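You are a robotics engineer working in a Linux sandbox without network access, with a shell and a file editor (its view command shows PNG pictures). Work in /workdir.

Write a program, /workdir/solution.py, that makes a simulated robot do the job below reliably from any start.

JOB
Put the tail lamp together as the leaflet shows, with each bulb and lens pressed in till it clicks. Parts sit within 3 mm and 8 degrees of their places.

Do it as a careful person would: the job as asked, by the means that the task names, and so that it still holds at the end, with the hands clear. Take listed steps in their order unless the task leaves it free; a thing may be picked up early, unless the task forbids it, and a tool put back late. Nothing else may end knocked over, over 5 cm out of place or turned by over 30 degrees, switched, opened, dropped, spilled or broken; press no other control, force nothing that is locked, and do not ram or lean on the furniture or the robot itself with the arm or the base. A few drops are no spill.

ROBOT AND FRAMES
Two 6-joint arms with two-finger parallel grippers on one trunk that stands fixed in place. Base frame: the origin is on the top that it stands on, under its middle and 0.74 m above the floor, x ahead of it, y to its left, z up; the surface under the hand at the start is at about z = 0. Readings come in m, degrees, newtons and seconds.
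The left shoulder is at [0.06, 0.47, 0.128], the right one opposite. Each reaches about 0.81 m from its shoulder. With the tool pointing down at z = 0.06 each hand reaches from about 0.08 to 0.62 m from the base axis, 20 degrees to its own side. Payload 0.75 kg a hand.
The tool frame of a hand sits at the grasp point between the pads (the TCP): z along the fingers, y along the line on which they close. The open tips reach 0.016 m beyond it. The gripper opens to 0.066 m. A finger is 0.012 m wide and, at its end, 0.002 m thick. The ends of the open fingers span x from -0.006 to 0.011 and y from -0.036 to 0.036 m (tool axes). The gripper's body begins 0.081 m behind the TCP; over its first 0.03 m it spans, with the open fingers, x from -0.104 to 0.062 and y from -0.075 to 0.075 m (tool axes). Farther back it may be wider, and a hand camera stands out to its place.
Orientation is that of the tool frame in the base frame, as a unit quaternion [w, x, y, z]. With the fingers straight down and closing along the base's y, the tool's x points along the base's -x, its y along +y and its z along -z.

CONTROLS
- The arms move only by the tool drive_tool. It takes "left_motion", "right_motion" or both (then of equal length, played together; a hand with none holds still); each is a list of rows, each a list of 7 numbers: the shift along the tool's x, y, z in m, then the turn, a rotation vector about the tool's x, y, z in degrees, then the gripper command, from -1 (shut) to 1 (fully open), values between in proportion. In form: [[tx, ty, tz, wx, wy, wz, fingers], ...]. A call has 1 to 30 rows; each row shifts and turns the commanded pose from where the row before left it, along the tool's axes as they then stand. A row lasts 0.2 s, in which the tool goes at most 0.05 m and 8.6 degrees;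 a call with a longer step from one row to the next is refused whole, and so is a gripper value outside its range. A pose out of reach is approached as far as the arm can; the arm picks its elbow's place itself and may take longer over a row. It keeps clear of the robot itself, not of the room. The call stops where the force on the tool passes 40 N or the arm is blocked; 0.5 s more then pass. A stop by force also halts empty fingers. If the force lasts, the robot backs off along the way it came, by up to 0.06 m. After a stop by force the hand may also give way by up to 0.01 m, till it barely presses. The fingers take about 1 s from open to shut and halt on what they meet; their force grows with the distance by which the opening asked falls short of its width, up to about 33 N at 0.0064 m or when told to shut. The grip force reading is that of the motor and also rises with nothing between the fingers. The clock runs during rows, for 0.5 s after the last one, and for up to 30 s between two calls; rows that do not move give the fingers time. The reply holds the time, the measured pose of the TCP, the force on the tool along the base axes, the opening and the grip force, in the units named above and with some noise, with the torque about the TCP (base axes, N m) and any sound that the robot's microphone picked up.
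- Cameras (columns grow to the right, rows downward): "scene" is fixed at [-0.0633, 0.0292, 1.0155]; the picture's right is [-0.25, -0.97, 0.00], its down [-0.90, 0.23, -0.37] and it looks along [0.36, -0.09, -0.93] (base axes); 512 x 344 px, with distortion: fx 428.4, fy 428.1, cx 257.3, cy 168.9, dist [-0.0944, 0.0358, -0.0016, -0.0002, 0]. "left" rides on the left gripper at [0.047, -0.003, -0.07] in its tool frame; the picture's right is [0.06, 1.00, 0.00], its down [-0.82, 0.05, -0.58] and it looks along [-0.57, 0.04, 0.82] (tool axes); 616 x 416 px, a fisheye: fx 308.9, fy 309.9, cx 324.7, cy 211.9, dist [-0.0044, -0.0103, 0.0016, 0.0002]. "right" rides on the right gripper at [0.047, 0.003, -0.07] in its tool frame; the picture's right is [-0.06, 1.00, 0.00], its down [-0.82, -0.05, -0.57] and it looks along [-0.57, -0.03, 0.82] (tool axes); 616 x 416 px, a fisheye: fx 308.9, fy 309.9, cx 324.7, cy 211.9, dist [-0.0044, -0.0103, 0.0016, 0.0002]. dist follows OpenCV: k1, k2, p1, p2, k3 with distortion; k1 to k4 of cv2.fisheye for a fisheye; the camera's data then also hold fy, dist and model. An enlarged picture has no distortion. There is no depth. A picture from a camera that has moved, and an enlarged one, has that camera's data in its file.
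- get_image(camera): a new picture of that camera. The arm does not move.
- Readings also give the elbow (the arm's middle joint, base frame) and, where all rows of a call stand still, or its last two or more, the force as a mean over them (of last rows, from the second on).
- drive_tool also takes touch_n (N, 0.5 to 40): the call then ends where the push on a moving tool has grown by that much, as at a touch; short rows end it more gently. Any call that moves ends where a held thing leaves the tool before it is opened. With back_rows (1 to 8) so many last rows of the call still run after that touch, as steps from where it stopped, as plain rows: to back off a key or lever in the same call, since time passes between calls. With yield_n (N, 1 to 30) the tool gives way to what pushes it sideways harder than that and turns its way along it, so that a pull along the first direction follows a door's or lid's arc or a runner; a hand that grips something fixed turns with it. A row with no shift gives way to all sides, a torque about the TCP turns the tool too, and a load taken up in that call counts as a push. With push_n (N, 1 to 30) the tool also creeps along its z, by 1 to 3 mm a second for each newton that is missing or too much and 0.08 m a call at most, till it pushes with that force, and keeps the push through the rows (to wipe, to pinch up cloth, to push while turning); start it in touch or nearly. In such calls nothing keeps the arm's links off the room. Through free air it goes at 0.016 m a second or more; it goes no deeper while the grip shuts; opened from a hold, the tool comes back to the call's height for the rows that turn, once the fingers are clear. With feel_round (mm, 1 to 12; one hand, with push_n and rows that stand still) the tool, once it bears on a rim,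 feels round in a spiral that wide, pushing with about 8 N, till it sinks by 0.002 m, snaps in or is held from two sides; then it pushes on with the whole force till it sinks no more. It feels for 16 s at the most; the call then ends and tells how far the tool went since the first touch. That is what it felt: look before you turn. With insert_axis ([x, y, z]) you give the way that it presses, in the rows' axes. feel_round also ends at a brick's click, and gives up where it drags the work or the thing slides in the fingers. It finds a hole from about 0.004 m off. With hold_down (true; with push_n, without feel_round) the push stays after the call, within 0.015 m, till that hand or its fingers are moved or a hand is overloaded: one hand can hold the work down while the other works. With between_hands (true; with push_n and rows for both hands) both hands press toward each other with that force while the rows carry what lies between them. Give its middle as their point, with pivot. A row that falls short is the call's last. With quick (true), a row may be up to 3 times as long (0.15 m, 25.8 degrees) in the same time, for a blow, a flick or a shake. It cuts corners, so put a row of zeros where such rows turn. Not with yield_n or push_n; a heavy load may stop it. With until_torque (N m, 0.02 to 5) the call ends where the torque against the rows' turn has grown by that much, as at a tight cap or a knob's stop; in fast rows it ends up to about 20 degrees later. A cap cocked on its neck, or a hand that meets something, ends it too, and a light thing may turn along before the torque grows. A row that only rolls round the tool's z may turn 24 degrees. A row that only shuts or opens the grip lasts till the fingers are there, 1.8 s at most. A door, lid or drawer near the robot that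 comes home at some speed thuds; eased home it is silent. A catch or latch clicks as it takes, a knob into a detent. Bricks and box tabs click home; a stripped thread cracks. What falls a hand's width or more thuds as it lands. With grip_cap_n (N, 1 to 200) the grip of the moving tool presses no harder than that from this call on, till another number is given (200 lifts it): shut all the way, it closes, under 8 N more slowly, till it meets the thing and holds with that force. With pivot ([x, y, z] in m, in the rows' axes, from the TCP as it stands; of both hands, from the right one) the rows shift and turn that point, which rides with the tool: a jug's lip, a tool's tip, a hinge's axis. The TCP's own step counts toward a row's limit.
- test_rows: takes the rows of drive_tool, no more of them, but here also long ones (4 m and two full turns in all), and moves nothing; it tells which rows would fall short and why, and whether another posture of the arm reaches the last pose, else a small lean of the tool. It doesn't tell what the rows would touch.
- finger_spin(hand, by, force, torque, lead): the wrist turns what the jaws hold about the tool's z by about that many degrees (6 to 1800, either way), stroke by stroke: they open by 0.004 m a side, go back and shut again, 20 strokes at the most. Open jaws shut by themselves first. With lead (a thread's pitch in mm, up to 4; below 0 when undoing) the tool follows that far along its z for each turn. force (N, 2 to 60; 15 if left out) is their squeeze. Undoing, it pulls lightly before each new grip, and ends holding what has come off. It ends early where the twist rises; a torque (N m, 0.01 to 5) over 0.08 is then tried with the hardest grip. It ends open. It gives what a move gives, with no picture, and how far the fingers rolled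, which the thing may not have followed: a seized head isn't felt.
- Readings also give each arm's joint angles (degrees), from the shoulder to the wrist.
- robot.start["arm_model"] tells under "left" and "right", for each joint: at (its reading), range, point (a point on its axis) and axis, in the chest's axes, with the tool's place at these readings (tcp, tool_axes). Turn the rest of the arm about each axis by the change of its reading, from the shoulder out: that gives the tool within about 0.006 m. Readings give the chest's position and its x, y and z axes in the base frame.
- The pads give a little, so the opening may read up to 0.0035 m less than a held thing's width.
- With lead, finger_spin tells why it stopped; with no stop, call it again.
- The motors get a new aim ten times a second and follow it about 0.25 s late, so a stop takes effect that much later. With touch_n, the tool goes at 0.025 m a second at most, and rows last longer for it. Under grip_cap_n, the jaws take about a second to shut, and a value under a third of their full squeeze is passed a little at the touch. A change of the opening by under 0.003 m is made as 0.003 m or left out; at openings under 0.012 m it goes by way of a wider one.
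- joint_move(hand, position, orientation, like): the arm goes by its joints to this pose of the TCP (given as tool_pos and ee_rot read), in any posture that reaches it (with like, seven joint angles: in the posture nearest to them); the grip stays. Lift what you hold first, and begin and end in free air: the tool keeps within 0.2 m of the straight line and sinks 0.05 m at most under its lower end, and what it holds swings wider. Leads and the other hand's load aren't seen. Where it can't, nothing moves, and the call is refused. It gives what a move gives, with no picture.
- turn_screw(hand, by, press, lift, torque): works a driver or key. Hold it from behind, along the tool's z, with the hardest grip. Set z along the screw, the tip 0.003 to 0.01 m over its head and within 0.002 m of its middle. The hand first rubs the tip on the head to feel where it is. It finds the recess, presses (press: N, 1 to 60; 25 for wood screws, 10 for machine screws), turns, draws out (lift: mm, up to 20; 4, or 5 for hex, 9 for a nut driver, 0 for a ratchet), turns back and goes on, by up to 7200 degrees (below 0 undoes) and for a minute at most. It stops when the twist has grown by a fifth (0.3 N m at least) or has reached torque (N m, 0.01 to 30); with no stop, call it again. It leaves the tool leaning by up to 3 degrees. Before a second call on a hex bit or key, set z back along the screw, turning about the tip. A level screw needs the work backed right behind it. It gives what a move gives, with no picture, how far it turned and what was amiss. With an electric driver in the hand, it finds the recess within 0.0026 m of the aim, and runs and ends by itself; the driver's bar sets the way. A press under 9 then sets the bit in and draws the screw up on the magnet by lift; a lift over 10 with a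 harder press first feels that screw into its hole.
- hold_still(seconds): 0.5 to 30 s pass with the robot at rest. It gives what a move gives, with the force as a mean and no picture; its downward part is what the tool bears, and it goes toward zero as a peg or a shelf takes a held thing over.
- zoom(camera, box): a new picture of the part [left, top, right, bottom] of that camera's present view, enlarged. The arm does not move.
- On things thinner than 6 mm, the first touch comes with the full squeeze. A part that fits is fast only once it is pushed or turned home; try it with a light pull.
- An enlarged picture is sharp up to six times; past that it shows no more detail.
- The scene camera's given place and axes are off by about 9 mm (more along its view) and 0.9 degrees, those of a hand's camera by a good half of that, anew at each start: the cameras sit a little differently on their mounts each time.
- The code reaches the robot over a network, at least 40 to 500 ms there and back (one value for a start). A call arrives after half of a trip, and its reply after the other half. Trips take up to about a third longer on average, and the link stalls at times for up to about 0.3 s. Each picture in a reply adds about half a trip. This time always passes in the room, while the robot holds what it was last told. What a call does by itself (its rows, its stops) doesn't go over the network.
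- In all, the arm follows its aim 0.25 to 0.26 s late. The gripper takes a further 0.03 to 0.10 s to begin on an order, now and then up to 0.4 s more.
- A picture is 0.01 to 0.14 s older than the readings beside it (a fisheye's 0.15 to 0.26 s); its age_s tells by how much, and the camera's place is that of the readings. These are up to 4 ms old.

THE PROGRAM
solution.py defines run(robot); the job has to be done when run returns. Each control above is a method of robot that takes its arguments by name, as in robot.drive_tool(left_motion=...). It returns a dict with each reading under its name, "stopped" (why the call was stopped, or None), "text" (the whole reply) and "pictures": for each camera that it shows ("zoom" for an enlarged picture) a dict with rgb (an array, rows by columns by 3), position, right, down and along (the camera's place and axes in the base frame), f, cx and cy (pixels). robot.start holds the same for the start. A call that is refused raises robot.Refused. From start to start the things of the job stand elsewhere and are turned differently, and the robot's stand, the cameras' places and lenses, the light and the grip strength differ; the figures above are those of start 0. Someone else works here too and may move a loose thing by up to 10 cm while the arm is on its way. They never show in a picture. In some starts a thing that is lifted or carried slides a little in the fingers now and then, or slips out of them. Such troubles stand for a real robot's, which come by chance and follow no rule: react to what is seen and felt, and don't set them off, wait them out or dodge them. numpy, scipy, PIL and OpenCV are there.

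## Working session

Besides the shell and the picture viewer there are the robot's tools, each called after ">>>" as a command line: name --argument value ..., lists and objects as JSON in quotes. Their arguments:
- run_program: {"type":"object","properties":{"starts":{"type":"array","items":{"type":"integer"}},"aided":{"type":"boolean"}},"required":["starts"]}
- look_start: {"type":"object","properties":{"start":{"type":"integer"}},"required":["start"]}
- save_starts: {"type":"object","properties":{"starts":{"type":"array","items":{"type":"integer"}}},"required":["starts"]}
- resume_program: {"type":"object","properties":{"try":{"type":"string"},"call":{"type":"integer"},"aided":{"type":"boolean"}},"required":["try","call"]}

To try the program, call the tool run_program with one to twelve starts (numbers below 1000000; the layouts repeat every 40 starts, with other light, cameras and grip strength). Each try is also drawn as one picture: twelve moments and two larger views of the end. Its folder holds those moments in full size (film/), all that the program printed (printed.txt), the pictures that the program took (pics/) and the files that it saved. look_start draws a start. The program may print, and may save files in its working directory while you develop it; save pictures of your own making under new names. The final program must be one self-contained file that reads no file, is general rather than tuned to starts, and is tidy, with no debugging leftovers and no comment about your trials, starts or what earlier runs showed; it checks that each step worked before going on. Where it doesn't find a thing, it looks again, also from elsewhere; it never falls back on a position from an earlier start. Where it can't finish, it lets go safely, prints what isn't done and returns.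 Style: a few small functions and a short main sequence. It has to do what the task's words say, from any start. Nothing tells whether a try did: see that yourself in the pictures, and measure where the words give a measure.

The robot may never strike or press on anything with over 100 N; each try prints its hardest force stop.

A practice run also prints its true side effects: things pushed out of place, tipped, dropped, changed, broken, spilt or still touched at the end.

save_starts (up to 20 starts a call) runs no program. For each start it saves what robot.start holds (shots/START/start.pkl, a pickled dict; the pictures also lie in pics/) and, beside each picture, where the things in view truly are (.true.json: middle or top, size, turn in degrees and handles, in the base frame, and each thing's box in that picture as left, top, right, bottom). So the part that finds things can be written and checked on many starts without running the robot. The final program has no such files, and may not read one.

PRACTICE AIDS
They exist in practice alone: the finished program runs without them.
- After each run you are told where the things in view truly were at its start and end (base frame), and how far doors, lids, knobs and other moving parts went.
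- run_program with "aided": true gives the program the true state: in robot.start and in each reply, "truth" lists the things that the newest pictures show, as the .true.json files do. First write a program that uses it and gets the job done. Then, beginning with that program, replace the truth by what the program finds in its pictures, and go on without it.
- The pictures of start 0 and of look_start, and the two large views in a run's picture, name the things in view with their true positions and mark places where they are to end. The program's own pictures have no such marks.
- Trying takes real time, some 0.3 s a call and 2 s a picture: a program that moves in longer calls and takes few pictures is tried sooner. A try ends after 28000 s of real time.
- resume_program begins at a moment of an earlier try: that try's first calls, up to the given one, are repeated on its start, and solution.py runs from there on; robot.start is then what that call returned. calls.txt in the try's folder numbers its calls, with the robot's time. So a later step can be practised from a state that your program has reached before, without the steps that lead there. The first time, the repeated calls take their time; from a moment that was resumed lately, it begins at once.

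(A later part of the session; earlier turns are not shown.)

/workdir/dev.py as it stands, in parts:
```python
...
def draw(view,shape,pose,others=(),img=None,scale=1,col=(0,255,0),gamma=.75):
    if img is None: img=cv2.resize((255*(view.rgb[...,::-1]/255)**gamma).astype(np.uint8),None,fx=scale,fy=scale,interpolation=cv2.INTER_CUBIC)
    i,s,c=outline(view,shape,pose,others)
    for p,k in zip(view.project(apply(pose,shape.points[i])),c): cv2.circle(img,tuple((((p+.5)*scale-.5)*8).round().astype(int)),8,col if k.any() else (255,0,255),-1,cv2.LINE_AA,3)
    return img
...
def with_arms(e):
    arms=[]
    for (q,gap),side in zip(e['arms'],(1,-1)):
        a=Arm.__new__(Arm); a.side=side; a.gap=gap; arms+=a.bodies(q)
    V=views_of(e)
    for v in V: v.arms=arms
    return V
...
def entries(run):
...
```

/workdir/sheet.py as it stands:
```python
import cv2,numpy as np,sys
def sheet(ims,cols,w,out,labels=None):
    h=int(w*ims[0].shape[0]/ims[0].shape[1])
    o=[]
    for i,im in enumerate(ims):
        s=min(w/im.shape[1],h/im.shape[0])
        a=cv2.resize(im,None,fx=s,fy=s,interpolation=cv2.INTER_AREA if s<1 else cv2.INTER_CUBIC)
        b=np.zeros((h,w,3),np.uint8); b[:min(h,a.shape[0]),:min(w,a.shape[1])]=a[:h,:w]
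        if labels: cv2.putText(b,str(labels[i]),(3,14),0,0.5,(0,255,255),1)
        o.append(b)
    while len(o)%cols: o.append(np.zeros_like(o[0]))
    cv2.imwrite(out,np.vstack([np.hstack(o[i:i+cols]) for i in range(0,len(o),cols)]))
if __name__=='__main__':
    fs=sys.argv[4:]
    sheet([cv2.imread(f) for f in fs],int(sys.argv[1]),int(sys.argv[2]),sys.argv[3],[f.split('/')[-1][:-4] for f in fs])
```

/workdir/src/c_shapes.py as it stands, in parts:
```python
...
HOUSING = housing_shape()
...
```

```bash
cd /workdir && cat src/g_plan.py src/h_work.py src/z_log.py
```

```text
# ---------------------------------------------------------------- choosing grasps

PAD, BACK = 2.1, 50                                          # the fingertips' middle along the tool's x; the run-up to a grasp
Grip = namedtuple('Grip', 'holds costs width gap')           # tool poses on a part, the width they pinch, the opening before
Carry = namedtuple('Carry', 'cost arm hold grip goal is_seat')


def clears_table(tools, gap):
    return (tools[..., 2, :3] @ hand_shape(gap).corners.T).min(-1) + tools[..., 2, 3] > 1


def pinches(pose, across, width, gap, bites, cost=0, side=0, yaw=0, slide=0):
    """Holds that close along the y of across, at any lean, and that tilt, turn and slide off it by up to so much."""
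    steps, up = np.linspace(-1, 1, 7), (pose @ across)[2]
    leans = 5 * (round(heading(up[[2, 0]]) / 5) + np.arange(-13, 14))
    askew = np.unique([(side * u, yaw * v, slide * w) for u in steps for v in steps for w in steps[::3] if u * u + v * v <= 1], axis=0)
    side, yaw, slide, lean, flip, bite = np.array([(*a, *b) for a in askew for b in product(leans, (0, 180), bites)]).T
    holds = (across @ shift(slide) @ turn('x', side) @ turn('z', yaw) @ turn('y', lean) @ turn('z', flip)
             @ DOWN @ shift(-PAD, 0, bite - TIP))
    costs = cost + np.hypot(side, yaw) / 2 + abs(slide) / 8 + 8 * (1 - bite / bites[0])
    keep = np.union1d(np.flatnonzero(clears_table(pose @ holds, gap)), [0])
    return Grip(holds[keep], costs[keep], width, gap)


def grips(part, pose):
    """The ways to hold a part that lies so: first the plain one, then makeshifts that only serve to shift it."""
    width, bites = part.width, part.bites
    if part.is_bulb:
        up, length = turn('z', heading(pose[2])) @ turn('y', 90), round(2 * part.shape.middle[2])
        yield pinches(pose, shift(z=part.grip) @ up, width, width + 12, bites, side=21)
        yield pinches(pose, shift(z=part.grip) @ up, width, width + 6, bites, 6, side=33, yaw=18)
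        yield pinches(pose, shift(z=length / 2) @ up @ turn('z', 90), length, length + 10, bites, 10, side=9, yaw=12)
        return
    across = shift(z=part.grip) @ turn('z', 90)
    yield pinches(pose, across, width, min(WIDEST, width + 14), bites)
    if part.shape is INDICATOR_LENS:
        yield pinches(pose, shift(z=part.grip), width - 2, WIDEST, bites, 2, side=18, yaw=18)
    yield pinches(pose, across, width, WIDEST, bites, 2, side=15, yaw=18, slide=part.shape.corners[:, 1].max() - 18)
    if part.shape is not REFLECTOR:
        yield pinches(pose, shift(*part.shape.middle) @ turn('x', 90), 2 * part.shape.middle[2], WIDEST, bites, 10)
    elif pose[2, 2] > 0:
        yield from (pinches(pose, shift(0, y, 24.5), 2, 14, (2,), 10, yaw=9, slide=8) for y in (-47, 47))


def strain(arm, tools, gap):
    """How awkward it is to come to, and to lift from, each of these tool poses; infinite where that cannot be done."""
    q = arm.ik(np.stack([tools @ shift(z=-BACK), tools, shift(z=BACK) @ tools]))
    spare = np.minimum(q - arm.zero - LOW, HIGH - q + arm.zero).min(0)
    cost = 10 * (np.maximum(0, 1 - spare / (4, 10, 15, 20, 25, 25)) ** 2).sum(-1) + 20 * (1 + tools[..., 2, 2]) + arm.dread(q[1])
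    return np.where((spare > 0.6).all(-1) & (np.ptp(q, axis=0) < 60).all(-1) & clears_table(tools, gap), cost, np.inf)


def crowding(bench, arm, part, tool, gap):
    """What it costs that other things lie near the hand on its way to and from a tool pose."""
    path = arm.ik(np.array([tool @ shift(z=-BACK), tool @ shift(z=-BACK / 3), tool, shift(z=BACK / 2) @ tool]))
    obstacles = [(ROOM, np.eye(4)), *bench.bodies(part.name)]
    room = clearance([body for q in path for body in arm.bodies(q, gap)], obstacles, 6)
    return 6 - room if room > 0.9 else 150 - 40 * room if room > -2 else np.inf


def effort(bench, part, poses, grip):
    """The cost, for each arm, of each hold on the part in these poses; only the 300 likeliest are tried."""
    tools = poses[..., None, :, :] @ grip.holds
    rough = np.array([strain(arm, tools, grip.gap) for arm in bench.arms])
    costs = np.full(rough.shape, np.inf)
    for index in zip(*np.unravel_index(np.argsort(rough + grip.costs, None)[:min(300, np.isfinite(rough).sum())], rough.shape)):
        costs[index] = rough[index] + crowding(bench, bench.arms[index[0]], part, tools[index[1:]], grip.gap)
    return costs


def least(costs):
    return np.unravel_index(costs.argmin(), costs.shape)


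def best_holds(grip, costs, count):
    best = np.argsort(costs.min(0))[:min(count, max(1, np.isfinite(costs).any(0).sum()))]
    return grip._replace(holds=grip.holds[best], costs=grip.costs[best]), costs[:, best]


def free_spots(bench, part):
    """Places on the table with room for a part, the nearest to the housing first."""
    disc = Shape([('free', block(part.shape.radius, part.shape.radius, 0, 20, 0.6 * part.shape.radius))], 8)
    spots = [shift(x, y) for x in range(110, 480, 35) for y in range(-385, 386, 35)]
    spots = [spot for spot in spots if clearance([(disc, spot)], bench.bodies(part.name)) > 22]
    return np.array(sorted(spots, key=lambda spot: norm((spot - bench.housing)[:2, 3] * (1, 0.5)))[:50])


def lay_downs(part, pose):
    """The poses in which a part that lay so may be put down, each with its cost. One that is upside down first goes on its end."""
    if part.is_bulb:
        return [(part.resting(90 - heading(pose[2]) + change), abs(change) / 5) for change in (0, -20, 20, -40, 40)]
    end = 75 if part.shape is REFLECTOR else 90
    return [(part.resting(), 0)] + [(part.lying(turn('x', tilt)), 300) for tilt in (-end, end) if pose[2, 2] < 0.8]


def relays(bench, part, pose, grip, costs):
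    """Carries from a pose to a free spot, each with the cost of getting the part from there to its seat added."""
    spots, seats = free_spots(bench, part), bench.seats(part, part.release)
    for lie, extra in lay_downs(part, pose):
        poses = (spots[:, None] @ turn('z', range(0, 360, 24)) @ lie).reshape(-1, 4, 4)
        goals = shift(z=0.5 + min(extra, 8) / 2) @ poses
        onward = next(grips(part, lie))
        onward, onward_costs = best_holds(onward, onward.costs + effort(bench, part, seats, onward).min(1), 30)
        detour = sum(norm((poses - end)[:, None, :2, 3], axis=2) for end in (pose, seats[0])) / 150
        there = costs[:, None] + detour + np.array([strain(arm, goals[:, None] @ grip.holds, grip.gap) for arm in bench.arms])
        away = onward_costs[:, None] + np.array([strain(arm, poses[:, None] @ onward.holds, onward.gap) for arm in bench.arms])
        hopeless = 200 + norm((poses - seats[0])[:, :2, 3], axis=1)
        for n in np.argsort(there.min((0, 2)) + np.minimum(away.min((0, 2)), hopeless))[:25]:
            (a, g), (b, h) = least(there[:, n]), least(away[:, n])
            rest = min(hopeless[n], away[b, n, h] + crowding(bench, bench.arms[b], part, poses[n] @ onward.holds[h], onward.gap))
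            cost = there[a, n, g] + crowding(bench, bench.arms[a], part, goals[n] @ grip.holds[g], grip.gap) + rest
            yield Carry(cost + extra, bench.arms[a], grip.holds[g], grip, goals[n], False)


def plan(bench, part, patience):
    """The best carry for a part: straight to its seat if that costs less than patience, else maybe to a free spot."""
    pose, seats, ways = bench.pose(part), bench.seats(part, part.release), grips(part, bench.pose(part))
    grip = next(ways)
    costs = grip.costs + effort(bench, part, pose, grip)
    direct = costs[:, None] + effort(bench, part, seats, grip._replace(costs=costs.min(0)))
    hand, way, hold = least(direct)
    tumbled = not part.is_bulb and pose[2, 2] < 0.8
    carries = [Carry(np.inf if tumbled else direct.min(), bench.arms[hand], grip.holds[hold], grip, seats[way], True)]
    if carries[0].cost > patience:
        makeshifts = [(other, other.costs + effort(bench, part, pose, other)) for other in (ways if costs.min() > 20 else ())]
        grip, costs = min([(grip, costs), *makeshifts], key=lambda pair: pair[1].min())
        carries += relays(bench, part, pose, *best_holds(grip, costs, 200 if tumbled else 60))
    carry = min(carries, key=lambda c: c.cost)
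    if np.isinf(carry.cost):
        raise Trouble('found no way to take hold of the ' + part.name)
    return carry


# ---------------------------------------------------------------- handling the parts

Load = namedtuple('Load', 'part pose source')                # what a hand holds, its pose on the tool, and the carry back


def holds_on(arm):
    return -5 < arm.gap - arm.load.source.grip.width < 6


def check_hold(arm):
    if not holds_on(arm):
        raise Trouble('the fingers do not hold the ' + arm.load.part.name)


def let_go(bench, arm):
    part, gap = arm.load.part, arm.load.source.grip.gap
    bench.put(part, bench.pose(part))
    arm.grip(gap)
    arm.load = None
    arm.glide(arm.tool @ shift(z=-BACK))


def take(bench, part, carry, views):
    """Looks at the part once more from close by, grasps it and lifts it."""
    arm, before = carry.arm, bench.pose(part)
    bench.park(bench.other(arm))
    bench.travel(arm, arm.ik(before @ carry.hold @ shift(z=-BACK)))
    arm.grip(carry.grip.gap)
    view = bench.look(arm, bench.middle(part), part.shape.radius + 20)
    slack = np.array([3, 3, 1.5, 4, 4, 3] if part.is_bulb else [3, 3, 1, 0.5, 0.5, 2])
    alone = best_fit([view], part.shape, [before], slack, bench.bodies(part.name))
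    found = fit([view, *views], part.shape, alone.pose, slack, bench.bodies(part.name), (3, 1.5, 0.7), play=1.5)
    log('pregrasp', part.name, alone.quality, found.quality, untwist(inv(before) @ found.pose), views=[view], pose=found.pose)
    if alone.quality < 0.6:
        raise Trouble(f'the {part.name} is not where it was')
    bench.put(part, found.pose)
    tool = shift(*apply(found.pose, (0, 0, part.grip)) - apply(before, (0, 0, part.grip))) @ before @ carry.hold
    back, run_up = -tool[:3, 2], min(carry.grip.width / 2, 25) + 10
    arm.settle(shift(*back * run_up) @ tool, 1.5, back * 8)
    arm.settle(tool, 1, back * run_up, 3)
    arm.grip(0, grip_cap_n=part.squeeze)
    hold = inv(found.pose) @ arm.tool
    arm.load = Load(part, shift(y=hold[:3, 1] @ (hold - carry.hold)[:3, 3]) @ inv(hold), carry._replace(goal=found.pose))
    log('gripped', part.name, arm.gap, arm.reply[arm.name + '_finger_force'], untwist(inv(tool) @ arm.tool))
    if not holds_on(arm):
        let_go(bench, arm)
        raise Trouble('the fingers missed the ' + part.name)
    arm.glide(shift(z=BACK) @ arm.tool)
    check_hold(arm)


def set_down(bench, carry):
    """Lays the held part down gently, however it may have slid in the fingers."""
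    arm, tool, corners = carry.arm, carry.goal @ carry.hold, carry.arm.load.part.shape.corners
    tool = shift(z=max(0, apply(carry.goal, corners)[:, 2].min() - apply(tool @ arm.load.pose, corners)[:, 2].min())) @ tool
    bench.travel(arm, arm.ik(shift(z=BACK) @ tool))
    arm.settle(shift(z=10) @ tool, 2)
    arm.glide(tool, 3)
    let_go(bench, arm)


def watch(bench, arm, goal):
    """Brings the other hand's camera to see the held part go to its goal from the side; gives the arms that see it."""
    part, tool = arm.load.part, goal @ inv(arm.load.pose)
    point = apply(goal, (0, 0, part.entry + 4 - part.release))
    own = unit(point - (arm.tool @ arm.mount)[:3, 3])
    later = [body for pose in (tool, tool @ shift(z=-BACK)) for body in arm.bodies(arm.ik(pose), WIDEST)]
    with suppress(Trouble):
        bench.vantage(bench.other(arm), point, 120 + part.shape.radius, lambda way, q: abs(angle(way, (0, 0, -1)) - 55) + abs(angle(way, own) - 90) / 2,
                      8 if part.is_bulb else part.shape.radius, later)
        return [arm, bench.other(arm)]
    return [arm]


def measure(bench, arm, lookers):
    """Finds anew how the part sits in the hand, as the cameras of these arms see it against the housing."""
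    part, pose = arm.load.part, bench.pose(arm.load.part)
    check_hold(arm)
    views = [trued(bench, bench.look(looker, apply(pose, (0, 0, 5)), part.shape.radius + 50)) for looker in lookers]
    slack = np.array([3, 3, 3, 6, 6, 8] if part.is_bulb else [3, 3, 3, 3, 3, 3])
    found = best_fit(views, part.shape, [pose, shift(z=-4) @ pose], slack, bench.bodies(part.name), play=0.3)
    if part.is_bulb:
        rolled = best_fit(views, part.shape, found.pose @ turn('z', (-40, -20, 20, 40)), slack, bench.bodies(part.name), (2.5, 1.2, 0.6), play=0.3)
        found = rolled if rolled.quality > found.quality + 0.03 else found
    log('measured', part.name, found.quality, untwist(inv(pose) @ found.pose), untwist(inv(bench.housing) @ found.pose), views=views, pose=found.pose)
    if found.quality < 0.55:
        raise Trouble(f'could not see how the {part.name} sits in the hand')
    arm.load = arm.load._replace(pose=inv(arm.tool) @ found.pose)
    return found.pose


def line_up(bench, arm, goal, height, lookers, tolerance):
    """Brings the held part to a height over its goal, correcting by what the cameras see."""
    part = arm.load.part
    above = shift(z=height - part.release) @ goal
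    for _ in range(4):
        path = arm.ik(np.array([above, goal]) @ inv(arm.load.pose))
        if not all(arm.reaches(q) and clearance(arm.bodies(q), bench.obstacles(arm)) > -1 for q in path):
            raise Trouble(f'the {part.name} sits too far askew in the hand')
        arm.settle(above @ inv(arm.load.pose), 0.7 * tolerance)
        miss = untwist(inv(above) @ measure(bench, arm, lookers))
        if norm(miss[:2]) < tolerance and norm(miss[3:]) < (5 if part.is_bulb else 2):
            return


def is_in(bench, part, pose, height):
    """Whether a part in this pose is in its place, with its foot no higher than this."""
    miss = untwist(inv(bench.home(part) @ shift(z=part.grip / 2)) @ pose @ shift(z=part.grip / 2))
    return pose[2, 3] < height and norm(miss[:2]) < 3.5 and norm(miss[3:6 - part.is_bulb]) < (12 if part.is_bulb else 5)


def insert(bench, part, carry):
    """Lowers the held part into its place, and lets go only when it is seen to be in."""
    arm = carry.arm
    bench.travel(arm, arm.ik(shift(z=part.hover - part.release) @ carry.goal @ carry.hold))
    check_hold(arm)
    lookers = watch(bench, arm, carry.goal)
    measure(bench, arm, lookers)
    line_up(bench, arm, carry.goal, part.hover, lookers, 2)
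    for aside in ((0, 0), (0, 0), (1, 0), (-1, 0), (0, 1), (0, -1)):
        goal = shift(*aside) @ carry.goal
        line_up(bench, arm, goal, part.entry + 4, lookers, 0.9)
        bench.link.snaps = 0
        arm.glide(shift(z=-1) @ goal @ inv(arm.load.pose), 3, 2)
        log('lowered', arm.reply[arm.name + '_force'], (bench.pose(part) - carry.goal)[:3, 3])
        if is_in(bench, part, measure(bench, arm, lookers), part.release + 2.5):
            return let_go(bench, arm)
        arm.glide(shift(z=part.entry + 4 - bench.pose(part)[2, 3]) @ arm.tool)
    raise Trouble(f'the {part.name} did not go in')


def look_in_place(bench, part, arm):
    """Makes sure that a part sits in its place; gives the error of the arm's pose."""
    bench.put(part, bench.home(part))
    view = trued(bench, bench.look(arm, bench.middle(part), part.shape.radius + 50))
    found = best_fit([view], part.shape, [bench.pose(part)], np.array([1, 1, 2, 2, 2, 2]), bench.bodies(part.name))
    log('in place', part.name, found.quality, untwist(inv(bench.pose(part)) @ found.pose), views=[view], pose=found.pose)
    if found.quality < 0.72 or not is_in(bench, part, found.pose, part.seat + 3):
        raise Trouble(f'the {part.name} is not in its place')
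    return arm.tool @ arm.mount @ inv(view.pose)


def press(bench, part):
    """Presses on top of a part with the fingertips, harder and harder, till it snaps in. The reflector only lies in its place."""
    gap, top = 7 if part.is_bulb else 30, shift(z=part.shape.corners[:, 2].max() - part.is_bulb)
    tools = bench.seats(part, part.seat + 1)[0] @ top @ turn('z', range(0, 360, 15)) @ DOWN @ shift(-PAD, 0, -TIP)
    hand, way = least(np.array([strain(arm, tools, gap) + [crowding(bench, arm, part, tool, gap) for tool in tools] for arm in bench.arms]))
    arm = bench.arms[hand]
    bench.park(bench.other(arm))
    bench.travel(arm, arm.ik(shift(z=25) @ tools[way]))
    tool = look_in_place(bench, part, arm) @ tools[way]
    if part.shape is REFLECTOR or bench.link.snaps:
        return
    arm.grip(gap, grip_cap_n=200)
    arm.settle(shift(z=5) @ tool)
    with suppress(Trouble):
        for push in range(4, 33, 4):
            arm.glide(shift(z=-3) @ tool, 3, push)
            log('press', push, arm.reply[arm.name + '_force'], untwist(inv(tool) @ arm.tool)[:3], bench.link.snaps)
            if bench.link.snaps:
                break
    arm.opening = 45
    arm.glide(shift(z=30) @ tool)
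    if not bench.link.snaps:
        raise Trouble(f'the {part.name} did not snap in')


def free_hands(bench):
    """Raises and opens both hands; what one still holds is first laid on a free spot."""
    for arm in bench.arms:
        if arm.load and arm.gap < 1.5 and not holds_on(arm):
            bench.put(arm.load.part, shift(z=15 - bench.middle(arm.load.part)[2]) @ bench.pose(arm.load.part))
            arm.load = None
        if arm.tool[2, 3] < 110:
            arm.glide(shift(z=40) @ arm.tool)
        if arm.load:
            part, _, source = arm.load
            grip = source.grip._replace(holds=source.hold[None], costs=np.zeros(1))
            costs = np.array([[0 if each is arm else np.inf] for each in bench.arms])
            set_down(bench, min(source._replace(cost=1000), *relays(bench, part, source.goal, grip, costs), key=lambda c: c.cost))
        if arm.opening < WIDEST:
            arm.grip(WIDEST)


def install(bench, part):
    """Brings a part to its place, by way of a free spot if need be, and presses it in; after a mishap, begins anew."""
    for attempt in range(10):
        try:
            free_hands(bench)
            views = find(bench, part)
            if not is_in(bench, part, bench.pose(part), part.seat + 3):
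                carry = plan(bench, part, 30 + 15 * attempt)
                log('plan', part.name, carry.arm.name, carry.is_seat, carry.cost, carry.grip.width, round(angle((bench.pose(part) @ carry.hold)[:3, 2], (0, 0, -1))), round(angle((carry.goal @ carry.hold)[:3, 2], (0, 0, -1))), carry.goal[:3, 3])
                take(bench, part, carry, views)
                if not carry.is_seat:
                    set_down(bench, carry)
                    continue
                insert(bench, part, carry)
            press(bench, part)
            bench.link.snaps = 0
            return bench.fitted.append(part.name)
        except Trouble as trouble:
            log('TROUBLE', part.name, trouble)
    raise Trouble(f'could not put the {part.name} in')


def run(robot):
    robot = Spy(robot)
    bench = Bench(robot)
    try:
        survey(bench)
        for part in PARTS:
            install(bench, part)
    except Trouble as trouble:
        print(f'Not done: {", ".join(part.name for part in PARTS if part.name not in bench.fitted)} ({trouble}).')
    with suppress(Trouble):
        free_hands(bench)
    for arm in bench.arms:
        with suppress(Trouble):
            bench.park(arm)


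import pickle
np.set_printoptions(precision=1,suppress=True,linewidth=200)
LOG=[];BENCH=[];CLOCK=[None];TEXT=open('log.txt','w');PK=open('log.pkl','wb')
def log(*a,view=None,views=None,show=False,**k):
    t=CLOCK[0].time if CLOCK[0] else 0
    a=tuple(str(x) if isinstance(x,Exception) else x for x in a)
    if a[0]=='tint': return
    if a[0]=='moved': pickle.dump(dict(tag=a,line=f'{CLOCK[0].calls} moved',views=[],**k),PK); return
    line=f'{CLOCK[0].calls if CLOCK[0] else 0} {t:.0f}s '+' '.join(str(round(x,2)) if isinstance(x,float) else str(x) for x in a)
    if a[0] in('measured','in place','examined') and CLOCK[0].truth:
        c=apply(k['pose'],[p for p in PARTS if p.name==a[1]][0].shape.middle); T=[t for t in CLOCK[0].truth if a[1].replace('left ','').replace('right ','') in t['name']]
        if T: t=min(T,key=lambda t:norm(np.array(t['centre'])*1000-c)); line+=f" TRUE {(np.array(t['centre'])*1000).round()} {t['yaw']} {t['tilt']} {t['foot_top_z']}"
    TEXT.write(line+'\n'); TEXT.flush()
    if show: print(line)
    LOG.append(dict(tag=a,line=line,views=[(v.call,v.pose.copy()) for v in (views or ([view] if view else []))],arms=[(a.q,a.gap) for a in BENCH[0].arms] if BENCH else None,zeros=[a.zero for a in BENCH[0].arms] if BENCH else None,mounts=[a.mount for a in BENCH[0].arms] if BENCH else None,things={n:b[1] for n,b in BENCH[0].bodies_by_name().items()} if BENCH else None,true=CLOCK[0].truth if CLOCK[0] else None,**k))
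    pickle.dump(LOG[-1],PK); PK.flush()
class Spy:
    def __init__(s,robot): s.r=robot; s.start=robot.start; s.Refused=robot.Refused; s.calls=0; s.time=0; s.truth={}; CLOCK[0]=s; s.see(robot.start)
    def see(s,r):
        s.time=r.get('time_s',s.time)
        if r.get('truth'): s.truth=r['truth']
    def __getattr__(s,n):
        def f(**k):
            r=getattr(s.r,n)(**k); s.calls+=1; s.see(r)
            for p in r.get('pictures',{}).values(): p['call']=s.calls
            x=[l for l in r['text'].split('\n') if not l.startswith(('left_','right_','chest','time_s','right joints','left joints','head pan'))]
            if x and n not in('zoom','get_image','test_rows'): log('told',n,x)
            return r
        return f
_init=View.__init__
def _vinit(self,picture,pose,arms=()): _init(self,picture,pose,arms); self.call=picture.get('call',0)
View.__init__=_vinit
_binit=Bench.__init__
def _bi(self,robot): _binit(self,robot); BENCH[:]=[self]
Bench.__init__=_bi
_run=run
def run(robot):
    import traceback
    try: _run(robot)
    except Exception as e: TEXT.write(traceback.format_exc()); TEXT.flush(); print('CRASH',repr(e)[:100])
```

```bash
cd /workdir && cat dev.py mlib.py t43.py t44.py t41.py t38.py lw.sh sm.py build.sh ed.py; ls; ls runs 2>/dev/null | tail -20
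```

```text
import glob,json,pickle,os,sys,time
import numpy as np,cv2
from sheet import sheet
def load(*parts):
    ns={}
    for p in parts:
        f=glob.glob(f'/workdir/src/{p}*.py')[0]; exec(compile(open(f).read(),f,'exec'),ns)
    return ns
globals().update(NS:=load(*os.environ.get('PARTS','a b').split()))
np.set_printoptions(precision=2,suppress=True,linewidth=170)
def pic(path):
    p=json.load(open(path[:-4]+'.json')); p['rgb']=cv2.imread(path)[...,2::-1].copy(); return p
def draw(view,shape,pose,others=(),img=None,scale=1,col=(0,255,0),gamma=.75):
    if img is None: img=cv2.resize((255*(view.rgb[...,::-1]/255)**gamma).astype(np.uint8),None,fx=scale,fy=scale,interpolation=cv2.INTER_CUBIC)
    i,s,c=outline(view,shape,pose,others)
    for p,k in zip(view.project(apply(pose,shape.points[i])),c): cv2.circle(img,tuple((((p+.5)*scale-.5)*8).round().astype(int)),8,col if k.any() else (255,0,255),-1,cv2.LINE_AA,3)
    return img
from collections import namedtuple as _nt
_M=_nt('M','index goal normal weight')
def match1(w,S,T,o,reach):
    m=match(w,S,T,o,reach); k=np.arange(len(m.index)),(np.sqrt(m.weight)*np.exp(-2*(m.offset/reach)**2)).argmax(1) if len(m.index) else np.zeros(0,int)
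    return _M(m.index,m.pixels+m.normal*(m.offset[k]/(m.normal**2).sum(1))[:,None],m.normal,m.weight[k])
def with_arms(e):
    arms=[]
    for (q,gap),side in zip(e['arms'],(1,-1)):
        a=Arm.__new__(Arm); a.side=side; a.gap=gap; arms+=a.bodies(q)
    V=views_of(e)
    for v in V: v.arms=arms
    return V
def things_of(e,*but):
    SH={'housing':HOUSING,'rack':RACK,'leaflet':LEAFLET,**{p.name:p.shape for p in PARTS}}
    return [(SH[n],T) for n,T in e['things'].items() if n not in but]
def bundle(fn,P,free,groups,rounds,spacing=3,prior=3.):
    """groups: dicts(views=[..], args=[..] per view, pose, prior, slack, others); one pose for each group"""
    for reach in rounds:
        cacheS={}
        def S(arg):
            if arg not in cacheS:
                M=Shape(fn(P,*arg),spacing); V=lambda p:np.vstack([c for _,c in fn(p,*arg)]).astype(float)
                smp=lambda c:c[M.ends[:,0]]*(1-M.shares)+c[M.ends[:,1]]*M.shares
                cacheS[arg]=M,[(smp(V({**P,k:P[k]+.01}))-M.points)/.01 for k in free]
            return cacheS[arg]
        A=np.eye(len(free))/prior**2;b=np.zeros(len(free));qs=[];rs=[];back=[]
        for g in groups:
            args=g.get('args',[()]*len(g['views'])); sl=np.array(g['slack'],float); g.setdefault('v',np.zeros(6)); v=g['v']
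            ax=g.get('axes',g['prior']); mv=lambda v:ax@twist(v*sl)@inv(ax)@g['prior']
            oth=g.get('others',[()]*len(args))
            ms=[match1(w,S(a)[0],mv(v),o,reach) for w,a,o in zip(g['views'],args,oth)]
            res=lambda T,k=None:np.concatenate([((w.project(apply(T,S(a)[0].points[m.index]+(0 if k is None else S(a)[1][k][m.index]*.01)))-m.goal)*m.normal).sum(1) for w,a,m in zip(g['views'],args,ms)])
            wt=np.concatenate([m.weight*min(1,60/(1+len(m.index))) for m in ms])
            for _ in range(3):
                r=res(mv(v)); J=np.array([res(mv(v+e))-r for e in np.eye(6)*1e-5]).T*1e5; k=wt/(1+(r/(.4*reach))**2)**2/(.4*reach)**2
                H=J.T@(J*k[:,None])+np.eye(6); v-=np.linalg.solve(H,J.T@(k*r)+v)
            r=res(mv(v)); g['pose']=mv(v); g['q']=np.mean((abs(r)<.4*reach)&(wt>0)); qs.append(g['q']); rs.append(np.median(abs(r[wt>0])))
            if not free: continue
            K=np.array([res(mv(v),i)-r for i in range(len(free))]).T/.01; Hk=J.T@(K*k[:,None])
            A+=K.T@(K*k[:,None])-Hk.T@np.linalg.solve(H,Hk); b+=K.T@(k*r)-Hk.T@np.linalg.solve(H,J.T@(k*r)+v); back.append((v,np.linalg.solve(H,Hk)))
        dx=-np.linalg.solve(A,b) if free else []
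        for v,B in back: v-=B@dx
        for k,x in zip(free,dx): P[k]=round(float(P[k]+x),3)
    print(reach,'q',round(np.mean(qs),3),'res',round(np.median(rs),3),' '.join(f'{k}={P[k]:.2f}({s:.2f})' for k,s in zip(free,np.sqrt(np.diag(np.linalg.inv(A))))),flush=True)
    return P
def entries(run):
    run=run if run.startswith('/') else '/workdir/runs/'+run
    calls=[int(l.split()[0]) for l in open(run+'/calls.txt') if l.split()[-1]=='zoom']
    files=dict(zip(calls,sorted(glob.glob(run+'/pics/*_zoom.png'))))
    f=open(run+'/log.pkl','rb'); L=[]
    try:
        while 1: L.append(pickle.load(f))
    except EOFError: pass
    if isinstance(L[0],list): L=L[0]
    for e in L: e['files']=[files.get(c) for c,_ in e['views']]
    return L
def views_of(e): return [View(pic(f),p.copy()) for f,(_,p) in zip(e['files'],e['views'])]
def closeup(v,S,pose,size=400,margin=8,others=()):
    p=apply(pose,S.middle); c=v.project(p); r=v.scale(p)*(S.radius+margin); k=size/2/r
    M=np.array([[k,0,size/2-c[0]*k],[0,k,size/2-c[1]*k]])
    im=cv2.warpAffine((255*(v.rgb[...,::-1]/255)**.8).astype(np.uint8),M,(size,size),flags=cv2.INTER_CUBIC)
    i,s,ch=outline(v,S,pose,others)
    for q,kk in zip(v.project(apply(pose,S.points[i])),ch): cv2.circle(im,tuple(((M@np.r_[q,1])*8).round().astype(int)),8,(0,255,0) if kk.any() else (255,0,255),-1,cv2.LINE_AA,3)
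    return im
def bench_at(e,s=0):
    class R: pass
    r=R(); r.start=pickle.load(open(f'/workdir/shots/{s}/start.pkl','rb')); b=Bench(r); NS['log']=lambda *a,**k:None
    SH={'housing':HOUSING,'rack':RACK,'leaflet':LEAFLET,**{p.name:p.shape for p in PARTS}}
    b.things={n:(SH[n],T) for n,T in e['things'].items()}
    for k,(a,(q,gap)) in enumerate(zip(b.arms,e['arms'])):
        if 'zeros' in e: a.zero=e['zeros'][k]; a.mount=e['mounts'][k]
        a.read=q-a.zero; a.gap=gap; a.adrift=False
    return b
import os; os.environ['PARTS']='a b c d e f g h'; os.environ['OMP_NUM_THREADS']=os.environ['OPENBLAS_NUM_THREADS']='1'
from dev import *
cv2.setNumThreads(1)
NS['log']=lambda *a,**k:None
def cases(run):
    L=entries('/workdir/runs/'+run); T={e['views'][0][0]:e for e in L if e['tag'][0]=='trued'}; plan=None
    for e in L:
        if e['tag'][0]=='plan': plan=e
        if e['tag'][0]=='measured':
            e['raw']=[T[c] for c,_ in e['views']]; e['plan']=plan; e['run']=run; e['part']=[p for p in PARTS if p.name==e['tag'][1]][0]; yield e
def error(e,pose):
    part=e['part']; H=e['things']['housing']; c=apply(inv(H)@pose,part.shape.middle)
    th=np.r_[np.round((H[:2,3]-(15,30))/50)*50+(15,30),0]
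    T=[t for t in e['true'] if part.name.replace('left ','').replace('right ','') in t['name']]
    if not T: return None
    t=min(T,key=lambda t:norm(np.array(t['centre'])*1000-th-c))
    if norm(np.array(t['centre'])*1000-th-c)>15: return None
    yaw=(heading((inv(H)@pose)[:,1])-t['yaw']+90)%180-90
    return np.r_[c-(np.array(t['centre'])*1000-th),yaw,angle(pose[:3,2],(0,0,1))-t['tilt']]
def raw_views(e):
    b=bench_at(e,3); h=b.arms[e['plan']['tag'][2]=='right']; V=[]
    for r,a in zip(e['raw'],(h,b.other(h))):
        v=views_of(r)[0]; o=b.other(a); v.arms=[(Shape(fingers(a.gap),99),a.tool),*o.bodies(o.q)]; V.append(v)
    return b,V
from mlib import *
R={}
for run in sorted(glob.glob(f'runs/{sys.argv[1]}_*')):
    for e in cases(run[5:]):
        x=error(e,e['pose'])
        if x is not None: R.setdefault(e['part'].name.replace('left ','').replace('right ',''),[]).append((*x,min(r['tag'][1] for r in e['raw'][1:] or e['raw']),e['raw'][0]['tag'][1],e['tag'][2]))
for k,r in R.items():
    r=np.array(r); lat=norm(r[:,:2],axis=1)
    for name,m in (('watcher>.6',r[:,5]>.6),('watcher<.6',r[:,5]<=.6)):
        if m.any(): print(k,name,m.sum(),'lat',np.percentile(lat[m],(50,90,100)),'z',np.percentile(abs(r[m,2]),(50,90,100)),'yaw',np.percentile(abs(r[m,3]),(50,90,100)),'own q',np.percentile(r[m,6],(10,50)),'q',np.percentile(r[m,7],(10,50)))
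from mlib import *
from multiprocessing import Pool
def variants(b,v):
    oth=b.bodies('housing'); ax=shift(*apply(v.pose,(0,0,80))); H=b.housing; out=[]
    for f in (lambda:fit([v],HOUSING,H,np.array([1.5]*3+[.4]*3),oth,(3,1.5,.7),ax),
              lambda:best_fit([v],HOUSING,[H],np.array([3]*3+[.6]*3),oth,axes=ax),
              lambda:best_fit([v],HOUSING,[H],np.array([4]*3+[.8]*3),oth,(10,6,4,2.5,1.2,.6),axes=ax),
              lambda:best_fit([v],HOUSING,[shift(*v.pose[:3,:2]@o)@H for o in ((0,0),(4,0),(-4,0),(0,4),(0,-4))],np.array([2.5]*3+[.6]*3),oth,(4,2.5,2.5,1.2,.6),axes=ax)):
        t=time.time(); r=f(); out.append((r.quality,time.time()-t,*untwist(inv(ax)@r.pose@inv(H)@ax)))
    return out
def job(run):
    R=[]; last=None;n=0
    for e in cases(run):
        n=n+1 if e['plan'] is last else 0; last=e['plan']
        if n not in (0,2,3): continue
        b,V=raw_views(e)
        for k,v in enumerate(V): R.append((run,e['line'][:4],e['part'].name,k,n,np.array(variants(b,v))))
    return R
if __name__=='__main__':
    R=sum(Pool(2).map(job,['028_start21','028_start17','028_start19','028_start15'],1),[]); pickle.dump(R,open('tr.pkl','wb'))
    for k in (0,1):
        A=np.array([r[5] for r in R if r[3]==k and r[5][:,0].max()>0]); best=A[np.arange(len(A)),A[:,:,0].argmax(1)]
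        print('view',k,len(A),'best q',np.percentile(best[:,0],(2,10,50)),'corr',np.percentile(norm(best[:,2:5],axis=1),(50,90,100)),np.percentile(norm(best[:,5:],axis=1),(50,90,100)))
        for j in range(4): print(j,'time',A[:,j,1].mean().round(2),'miss',np.mean(A[:,j,0]<best[:,0]-.06).round(3))
import os; os.environ['PARTS']='a b c d e f g h'
from dev import *
ims=[]
for spec in sys.argv[1:]:
  run,want=spec.split(':'); want=want.split(',')
  for e in entries(run):
    if e['line'].split()[0] in want and e['tag'][0]=='trued':
        v=with_arms(e)[0]; im=draw(v,HOUSING,e['pose'],v.arms+things_of(e,'housing')); print(e['line'],im.shape,v.eye.round())
        ims.append(cv2.resize(im,(500,500)))
while len(ims)%3: ims.append(0*ims[0])
cv2.imwrite('v/a.png',np.vstack([np.hstack(ims[i:i+3]) for i in range(0,len(ims),3)]))
import os; os.environ['PARTS']='a b c d e f g h'
from dev import *
run=sys.argv[1]; want=sys.argv[2:]
ims=[]
for e in entries(run):
    if e['line'].split()[0] in want and e.get('views') and e['tag'][0] in('measured','in place','examined','pregrasp'):
        S=[p for p in PARTS if p.name==e['tag'][1]][0].shape
        print(e['line'])
        for v in with_arms(e): ims.append(closeup(v,S,e['pose'],380,14,v.arms+things_of(e,e['tag'][1])))
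while len(ims)%4: ims.append(0*ims[0])
cv2.imwrite('v/a.png',np.vstack([np.hstack(ims[i:i+4]) for i in range(0,len(ims),4)]))
# usage: lw.sh run from to
awk -v a=$2 -v b=$3 '$1>=a && $1<=b' runs/$1/log.txt | grep -v " calibrated \|s housing \| mount \|head pan\|stops so far${4:+\|$4}" | sed 's/^\([0-9]*\) [0-9]*s/\1/; s/left \|right //; s/ *\[ */[/g; s/ *\]/]/g' | tr -s ' ' | cut -c1-${W:-190}
# short summary of runs: python3 sm.py 027
import sys,glob,re
for d in sorted(glob.glob(f'/workdir/runs/{sys.argv[1]}_*'),key=lambda d:int(d.split('start')[1])):
    out=[];cur=None
    for l in open(d+'/log.txt'):
        w=l.split()
        if len(w)<3 or not w[0].isdigit(): out.append('!'+l.strip()[:80]); continue
        t=w[2]
        if t=='plan':
            m=re.match(r'.* plan (.*) (left|right) (True|False) (\S+) (\S+) (\d+) (\d+)',l); n=''.join(x[0] for x in m[1].split())
            out.append(('| '+n+':' if n!=cur else '')+f"{m[2][0]}{'S' if m[3]=='True' else 'r'}{float(m[4]):.0f}"); cur=n
        elif t=='lowered': out.append('v')
        elif t=='measured': out.append('.')
        elif t=='press' and w[-1]!='0': out.append('P'+w[3])
        elif t=='TROUBLE': out.append(f"[{w[0]} {' '.join(w[3:])[-44:]}]")
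        elif t=='DROP': out.append(f"<{w[0]} {' '.join(w[2:])}>")
        elif t=='examined' and float(re.search(r'[a-z] ([\d.]+) ',l)[1])<.72: out.append('x')
        elif t=='spot' and not re.search(r'[a-z] 1 \[',l): out.append('F')
    print(d.split('start')[1],w[1] if len(w)>1 else '',' '.join(out).replace(' .','.').replace(' v','v'))
cd /workdir; cat src/[a-y]_*.py src/z_log.py $1 > solution.py; python3 -c "import ast;ast.parse(open('solution.py').read())"; python3 -m pyflakes solution.py 2>/dev/null | head
def sub(p,old,new,cnt=1):
    p='/workdir/src/'+[f for f in __import__('os').listdir('/workdir/src') if f.startswith(p)][0] if len(p)==1 else p
    s=open(p).read(); assert old in s,(p,old); open(p,'w').write(s.replace(old,new,cnt))
def between(p,a,b,new):
    p='/workdir/src/'+[f for f in __import__('os').listdir('/workdir/src') if f.startswith(p)][0] if len(p)==1 else p
    s=open(p).read(); i=s.index(a); j=s.index(b,i) if b else len(s); open(p,'w').write(s[:i]+new+s[j:])
a.txt
b.txt
ba.py
build.sh
cal2.pkl
dev.py
devlib.py
ed.py
exp.py
exp2.py
exp3.py
exp_land.py
exp_reach.py
fix.pkl
hmodel.py
land.pkl
layouts.py
lg.sh
lw.sh
mlib.py
moves.pkl
old
parts.pkl
pics
runs
sheet.py
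shots
sm.py
solution.py
src
start0
t10.py
t11.py
t12.py
t13.py
t14.py
t15.py
t16.py
t17.py
t18.py
t19.py
t20.py
t21.py
t22.py
t23.py
t24.py
t25.py
t26.py
t27.py
t28.py
t29.py
t30.py
t31.py
t32.py
t33.py
t34.py
t35.py
t36.py
t37.py
t38.py
t39.py
t40.py
t41.py
t42.py
t43.py
t44.py
t8.py
t9.py
tr.pkl
v
vis.py
024_start21
024_start3
024_start5
024_start7
024_start8
025_start3
026_start3
027_start3
028_start13
028_start14
028_start15
028_start16
028_start17
028_start19
028_start20
028_start21
028_start22
028_start5
028_start7
028_start8
```

```bash
cd /workdir && python3 sm.py 028 | cut -c1-900; grep -h "s housing \|calibrated\| mount\|fixture" runs/028_start19/log.txt | cut -c1-260
```

```text
5 834s x F F | r:lS2...v. | sb:lr27 lS28........v. P12 | lab:lS19...v. P12 | rab:lr29 rS28.....v. P12 | sl:rS0....v.....v. P16 | lil:rS6...v. P12 | ril:rS1...v. P16
7 546s | r:lS2....v. | sb:rr33 rS38....v. [166 ; the commanded pose is now the measured one] F P12 | lab:lr29 lS36. [234 ft amber bulb sits too far askew in the hand] [235 left amber bulb found no free way] [235 left amber bulb found no free way] [235 left amber bulb found no free way] [235 left amber bulb found no free way] [235 left amber bulb found no free way] [235 left amber bulb found no free way] [235 left amber bulb found no free way] [235 left amber bulb found no free way]
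8 2068s F F x F F x F | r:lr502 [105 reflector the fingers missed the reflector] x F [116 r found no way to take hold of the reflector] x F F x x x x F lr486 [159 ; the commanded pose is now the measured one] x F x x x x F x F F x F F x x lS3...v. x F | sb:lS23....v....v....v.. [330 the stop bulb sits too far askew in the hand] lS11......v....v...v....v..v..v. [442 stop bulb the stop bulb did not go in] lS24...v. P12 | lab:lS30...v. P12 | rab:lr40 lS20...v. P12 | sl:rS5...v. P20 | lil:rr8 lS2...v. P16 | ril:rS0... [745 ow the right indicator lens sits in the hand] rS0... [775 ow the right indicator lens sits in the hand] rS0... [805 ow the right indicator lens sits in the hand] rS0... [834 ow the right indicator lens sits in the hand] rS0....v. [868 ow the right indicator lens sits in the hand] rS0...v. [903 ow the right indicator lens sits in the hand] rS0.... [938 ow the right indicato
13 866s | r:lS2....v. | sb:lr34 lS30.......v. P12 | lab:lS25....v. P16 | rab:rr29 rS22......v. P12 | sl:rS6......v. P20 | lil:lS3.....v. P16 | ril:rS0...v. P16
14 632s | r:lS2...v. | sb:lr27 lS27.....v. P12 | lab:lS19....v.....v. P8 | rab:rS26.. [267 ht amber bulb sits too far askew in the hand] rS33......v...v. [328 ht amber bulb sits too far askew in the hand] [330 right amber bulb found no free way] [331 right amber bulb found no free way] [331 right amber bulb found no free way] [331 right amber bulb found no free way] [331 right amber bulb found no free way] [331 right amber bulb found no free way] [331 right amber bulb found no free way] [331 right amber bulb found no free way]
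15 1106s | r:lS8...v..v....v..v...v...v. [155 reflector the reflector did not go in] lS8...v. | sb:rr53 rS29....v. P12 | lab:lr41 lS15.......v. P16 | rab:lr45 lr28 rS20...v. P24 | sl:rS0....v. P20 | lil:rS25...v. P16 | ril:rS1.....v. P12
16 863s | r:lS2...v. | sb:rS24.....v. P8 | lab:lS26......v. P12 | rab:lr30 rr28 rS20....v. P8 | sl:rS0...v. P20 | lil:rS4....v. P12 | ril:rS1...v. P20
17 1438s F x | r:lr32 lS2.....v...v...v. | sb:lr29 lS15...v. P12 | lab:lS17...v. [282 ber bulb the left amber bulb did not snap in] F P8 | rab:lS25.. [325 ht amber bulb sits too far askew in the hand] lS24...... [375 ht amber bulb sits too far askew in the hand] lS20.......v...v.....v.. [479 ht amber bulb sits too far askew in the hand] lS24......v.....v.... [580 ht amber bulb sits too far askew in the hand] lS20... [616 ht amber bulb sits too far askew in the hand] lr35 rS19 [663 ; the commanded pose is now the measured one] rS27......v.. [716 ht amber bulb sits too far askew in the hand] [718 right amber bulb found no free way] [719 right amber bulb found no free way]
19 2532s x F | r:lS6......v.....v.....v. [176 reflector the reflector is not in its place] x F rr19 rS2....v..v..v. | sb:lS30.... [303 the stop bulb sits too far askew in the hand] x F x lS20......v. P12 | lab:lS28.. [415 ft amber bulb sits too far askew in the hand] x F lr28 rS20......v. P12 | rab:rr39 rS18...v. P12 | sl:rS0....v. P20 | lil:rS0......v. P16 | ril:rS0.......v. [768 ens the right indicator lens did not snap in] F lS3...... [816 ndicator lens sits too far askew in the hand] lS2......v...v..v....v...v...v. [949  lens the right indicator lens did not go in] lS2.......v..v.....v.....v...v..v. [1106  lens the right indicator lens did not go in] lS2......v... [1178 ndicator lens sits too far askew in the hand] lS2.......v....v.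 P20
20 1350s | r:lS2....v. | sb:lS22...v. [145 stop bulb the stop bulb is not in its place] F x F F F lS16...v. P12 | lab:lr39 lS20...v. P12 | rab:lr29 rS41 [314 right amber bulb found no free way] lS19......v.....v...v.... [430 ht amber bulb sits too far askew in the hand] lS20...v. P12 | sl:rS0...v. P20 | lil:rS12. [544 ndicator lens sits too far askew in the hand] lS0.......v. P16 | ril:rS0......v. P16
21 1321s | r:lr24 lS2...v. | sb:lS23.....v. P12 | lab:lr44 lS19...v. P8 | rab:lS27......v.....v...v.... [331 ht amber bulb sits too far askew in the hand] lS19....v...v. P12 | sl:rS0.....v...v...v...v...v....v. [504 stop lens the stop lens did not go in] rS0...v. P20 | lil:rS5.....v. P20 | ril:rS0...v.....v....v....v...v. P20
22 1178s F | r:lS3...v. | sb:lS26...v. P12 | lab:lS20.....v. P12 | rab:lr35 lr29 rS20......v. P12 | sl:rS27....v...v..v...v..v. [394 stop lens the stop lens did not snap in] F lS1....v. P28 | lil:rS6...v. P20 | ril:rS2....v. [532 the right indicator lens is not in its place] F [542 the right indicator lens is not in its place] F [552 the right indicator lens is not in its place] F [563 the right indicator lens is not in its place] F [573 the right indicator lens is not in its place] F [583 the right indicator lens is not in its place] F [594 the right indicator lens is not in its place] F [605 the right indicator lens is not in its place] x F [616 the right indicator lens is not in its place] F [626 the right indicator lens is not in its place]
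3 4s mount left 0.96 [ 3.2  2.   3.7 -0.3  0.3 -0.3]
6 9s mount right 0.95 [ 1.6  3.2 -2.3 -0.2 -0.1  0.1]
10 18s housing left 0.66015756 [ 4.4 18.9  2.4  1.9  0.7 -3.6]
10 18s calibrated [ -0.    0.5  -0.3  -0.1  -2.2  -0.2  -0.    0.    0.    0.1  -0.    0.   -0.    0.    0.    0.   -0.    0.    0.   -0.    0.    0.    0.    0.  224.9 -21.8  -1.9] [0.  0.  0.  0.1 0.  0. ]
12 23s housing left 0.7062101 [-4.7 -0.  -1.4  0.7 -0.6 -0.7]
12 23s calibrated [ -0.    0.1   0.4   0.5  -3.2   1.7   0.2  -0.   -0.1  -0.3  -0.   -0.1  -0.    0.    0.   -0.    0.   -0.    0.   -0.    0.   -0.   -0.    0.  222.6 -22.9  -0.1] [0.3 0.4 0.2 0.5 1.4 1. ]
14 31s housing left 0.7213852 [-0.4  0.1 -0.5 -0.2 -0.3 -0.2]
14 31s calibrated [  0.    0.    0.6   0.6  -3.    1.4   0.3  -0.1  -0.1  -0.3  -0.1  -0.    0.    0.    0.    0.   -0.    0.   -0.   -0.    0.    0.    0.    0.  220.9 -21.9  -0.5] [0.3 0.4 0.5 0.2 1.5 0.8]
17 41s housing left 0.6421068 [-1.  -0.9  0.8 -0.7 -0.  -0.2]
17 41s calibrated [ -0.    0.2   0.3   0.7  -2.7   1.    0.6   0.1   0.   -0.2  -0.   -0.   -0.    0.   -0.    0.    0.    0.    0.   -0.    0.   -0.    0.    0.  220.  -22.2  -1. ] [0.7 0.6 0.8 0.9 1.6 0.7]
19 46s housing left 0.6942444 [ 0.6 -0.2 -0.  -0.4  1.  -0.2]
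19 46s calibrated [ -0.    0.3   0.1   0.6  -2.7   1.1   0.6  -0.1  -0.   -0.2   0.   -0.    0.    0.    0.   -0.   -0.    0.   -0.   -0.   -0.    0.   -0.   -0.  220.6 -22.3  -0.9] [0.6 0.6 0.8 1.2 2.4 0.8]
22 56s housing right 0.7143595 [-30.7   5.3  -0.7   2.    5.5   1.5]
22 56s calibrated [ -0.5   0.3   0.1   0.6  -2.7   1.2   0.6  -0.1  -0.   -0.2   0.   -0.    0.7   1.6  -2.   -5.6   0.8   1.7   0.    0.   -0.    0.2  -0.1   0.1 225.1 -21.1  -0.4] [0.5 0.6 0.7 1.2 2.2 0.7]
24 62s housing right 0.78916085 [ 2.1  3.1  3.   0.6 -0.6 -0.2]
24 62s calibrated [  0.    0.3   0.1   0.6  -2.7   1.2   0.6  -0.1  -0.   -0.2   0.   -0.    1.4   0.8  -0.8  -6.    0.5   3.    0.1   0.2  -0.1  -0.2   0.2   0.1 220.4 -22.8  -0.9] [0.4 0.7 0.7 1.2 2.  0.7]
26 70s housing right 0.7649799 [-0.4 -2.  -1.7  0.2 -0.1  0. ]
26 70s calibrated [  0.5   0.3   0.    0.6  -2.8   1.4   0.6  -0.2  -0.1  -0.2   0.   -0.    1.7   0.4  -0.3  -5.9   0.4   3.6   0.6   0.6  -0.2  -0.    0.2   0.1 216.8 -24.6  -1.1] [0.4 0.7 0.7 1.3 1.8 0.6]
29 82s housing right 0.6986513 [ 0.1 -0.1  1.   0.7 -0.5  0. ]
29 82s calibrated [  0.5   0.4  -0.    0.5  -2.8   1.5   0.5  -0.2  -0.1  -0.2   0.   -0.    1.6   0.5  -0.4  -5.9   0.6   3.3   0.8   0.2  -0.3  -0.2   0.1   0.1 217.1 -24.9  -1. ] [0.3 0.9 0.9 1.4 1.8 0.6]
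31 87s housing right 0.8255147 [-0.7 -0.3 -0.2 -0.3  0.2  0.1]
31 87s calibrated [  0.5   0.4  -0.    0.5  -2.8   1.6   0.5  -0.2  -0.1  -0.2   0.   -0.1   1.6   0.4  -0.2  -5.9   0.4   3.2   0.9   0.1  -0.2  -0.1   0.1   0.1 217.  -25.1  -0.9] [0.5 0.8 0.8 1.5 1.6 0.6]
34 98s fixture leaflet 0.47015414 [-0.6  6.8 -0.   0.   0.   0.4] [478.5 -23.4]
36 101s fixture rack 0.8041477 [ 1.6 -5.   0.1 -0.  -0.  -0. ] [132.5 221.3]
```

```bash
cd /workdir && for r in 5 7 8 13 14 15 16 17 19 20 21 22; do echo -n "$r "; grep "calibrated" runs/028_start$r/log.txt | tail -1 | sed 's/.*\] \[/[/'; grep "s housing " runs/028_start$r/log.txt | awk '{printf "%.2f ",$5}'; echo; done; cat > t45.py <<'E'
import os; os.environ['PARTS']='a b c d e f g h'
from dev import *
ims=[]
for e in entries(sys.argv[1]):
    if e['tag'][0]=='housing':
        v=with_arms(e)[0]; im=draw(v,HOUSING,e['pose'],[]); ims.append(cv2.resize(im,(500,500)))
ims=[ims[int(i)] for i in sys.argv[2:]]
while len(ims)%3: ims.append(0*ims[0])
cv2.imwrite('v/a.png',np.vstack([np.hstack(ims[i:i+3]) for i in range(0,len(ims),3)]))
E
python3 t45.py 028_start19 0 1 3 5 7 8
```

```text
5 [0.7 0.4 0.8 1.  1.4 0.6]
0.72 0.72 0.72 0.72 0.73 0.73 0.84 0.82 0.67 0.83 
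7 [1.1 0.5 1.5 1.6 1.5 0.9]
0.80 0.78 0.73 0.75 0.73 0.83 0.78 0.81 0.75 0.85 
8 [1.1 0.8 1.  1.2 1.8 0.3]
0.73 0.68 0.67 0.73 0.80 0.63 0.67 0.79 0.76 0.75 
13 [0.7 2.6 1.4 0.9 3.1 0.4]
0.61 0.79 0.69 0.76 0.87 0.59 0.75 0.86 0.70 0.75 
14 [0.6 0.8 0.9 1.  1.1 0.5]
0.74 0.72 0.76 0.71 0.73 0.76 0.69 0.81 0.69 0.69 
15 [0.5 0.4 1.1 1.8 1.1 0.4]
0.52 0.69 0.76 0.75 0.78 0.66 0.77 0.69 0.82 0.78 
16 [0.7 0.6 0.6 1.1 1.2 0.3]
0.85 0.73 0.80 0.82 0.72 0.71 0.77 0.78 0.75 0.75 
17 [0.5 0.3 0.8 1.4 0.7 0.5]
0.73 0.76 0.74 0.75 0.82 0.60 0.70 0.70 0.65 0.70 
19 [0.5 0.8 0.8 1.5 1.6 0.6]
0.66 0.71 0.72 0.64 0.69 0.71 0.79 0.76 0.70 0.83 
20 [0.9 0.9 1.3 1.1 0.7 0.4]
0.62 0.73 0.69 0.69 0.81 0.71 0.72 0.86 0.70 0.79 
21 [0.6 0.5 0.6 1.6 1.3 0.3]
0.66 0.81 0.77 0.67 0.78 0.73 0.79 0.81 0.75 0.70 
22 [0.6 0.9 1.8 1.2 1.6 0.4]
0.79 0.75 0.84 0.72 0.74 0.78 0.73 0.76 0.80 0.90 
```

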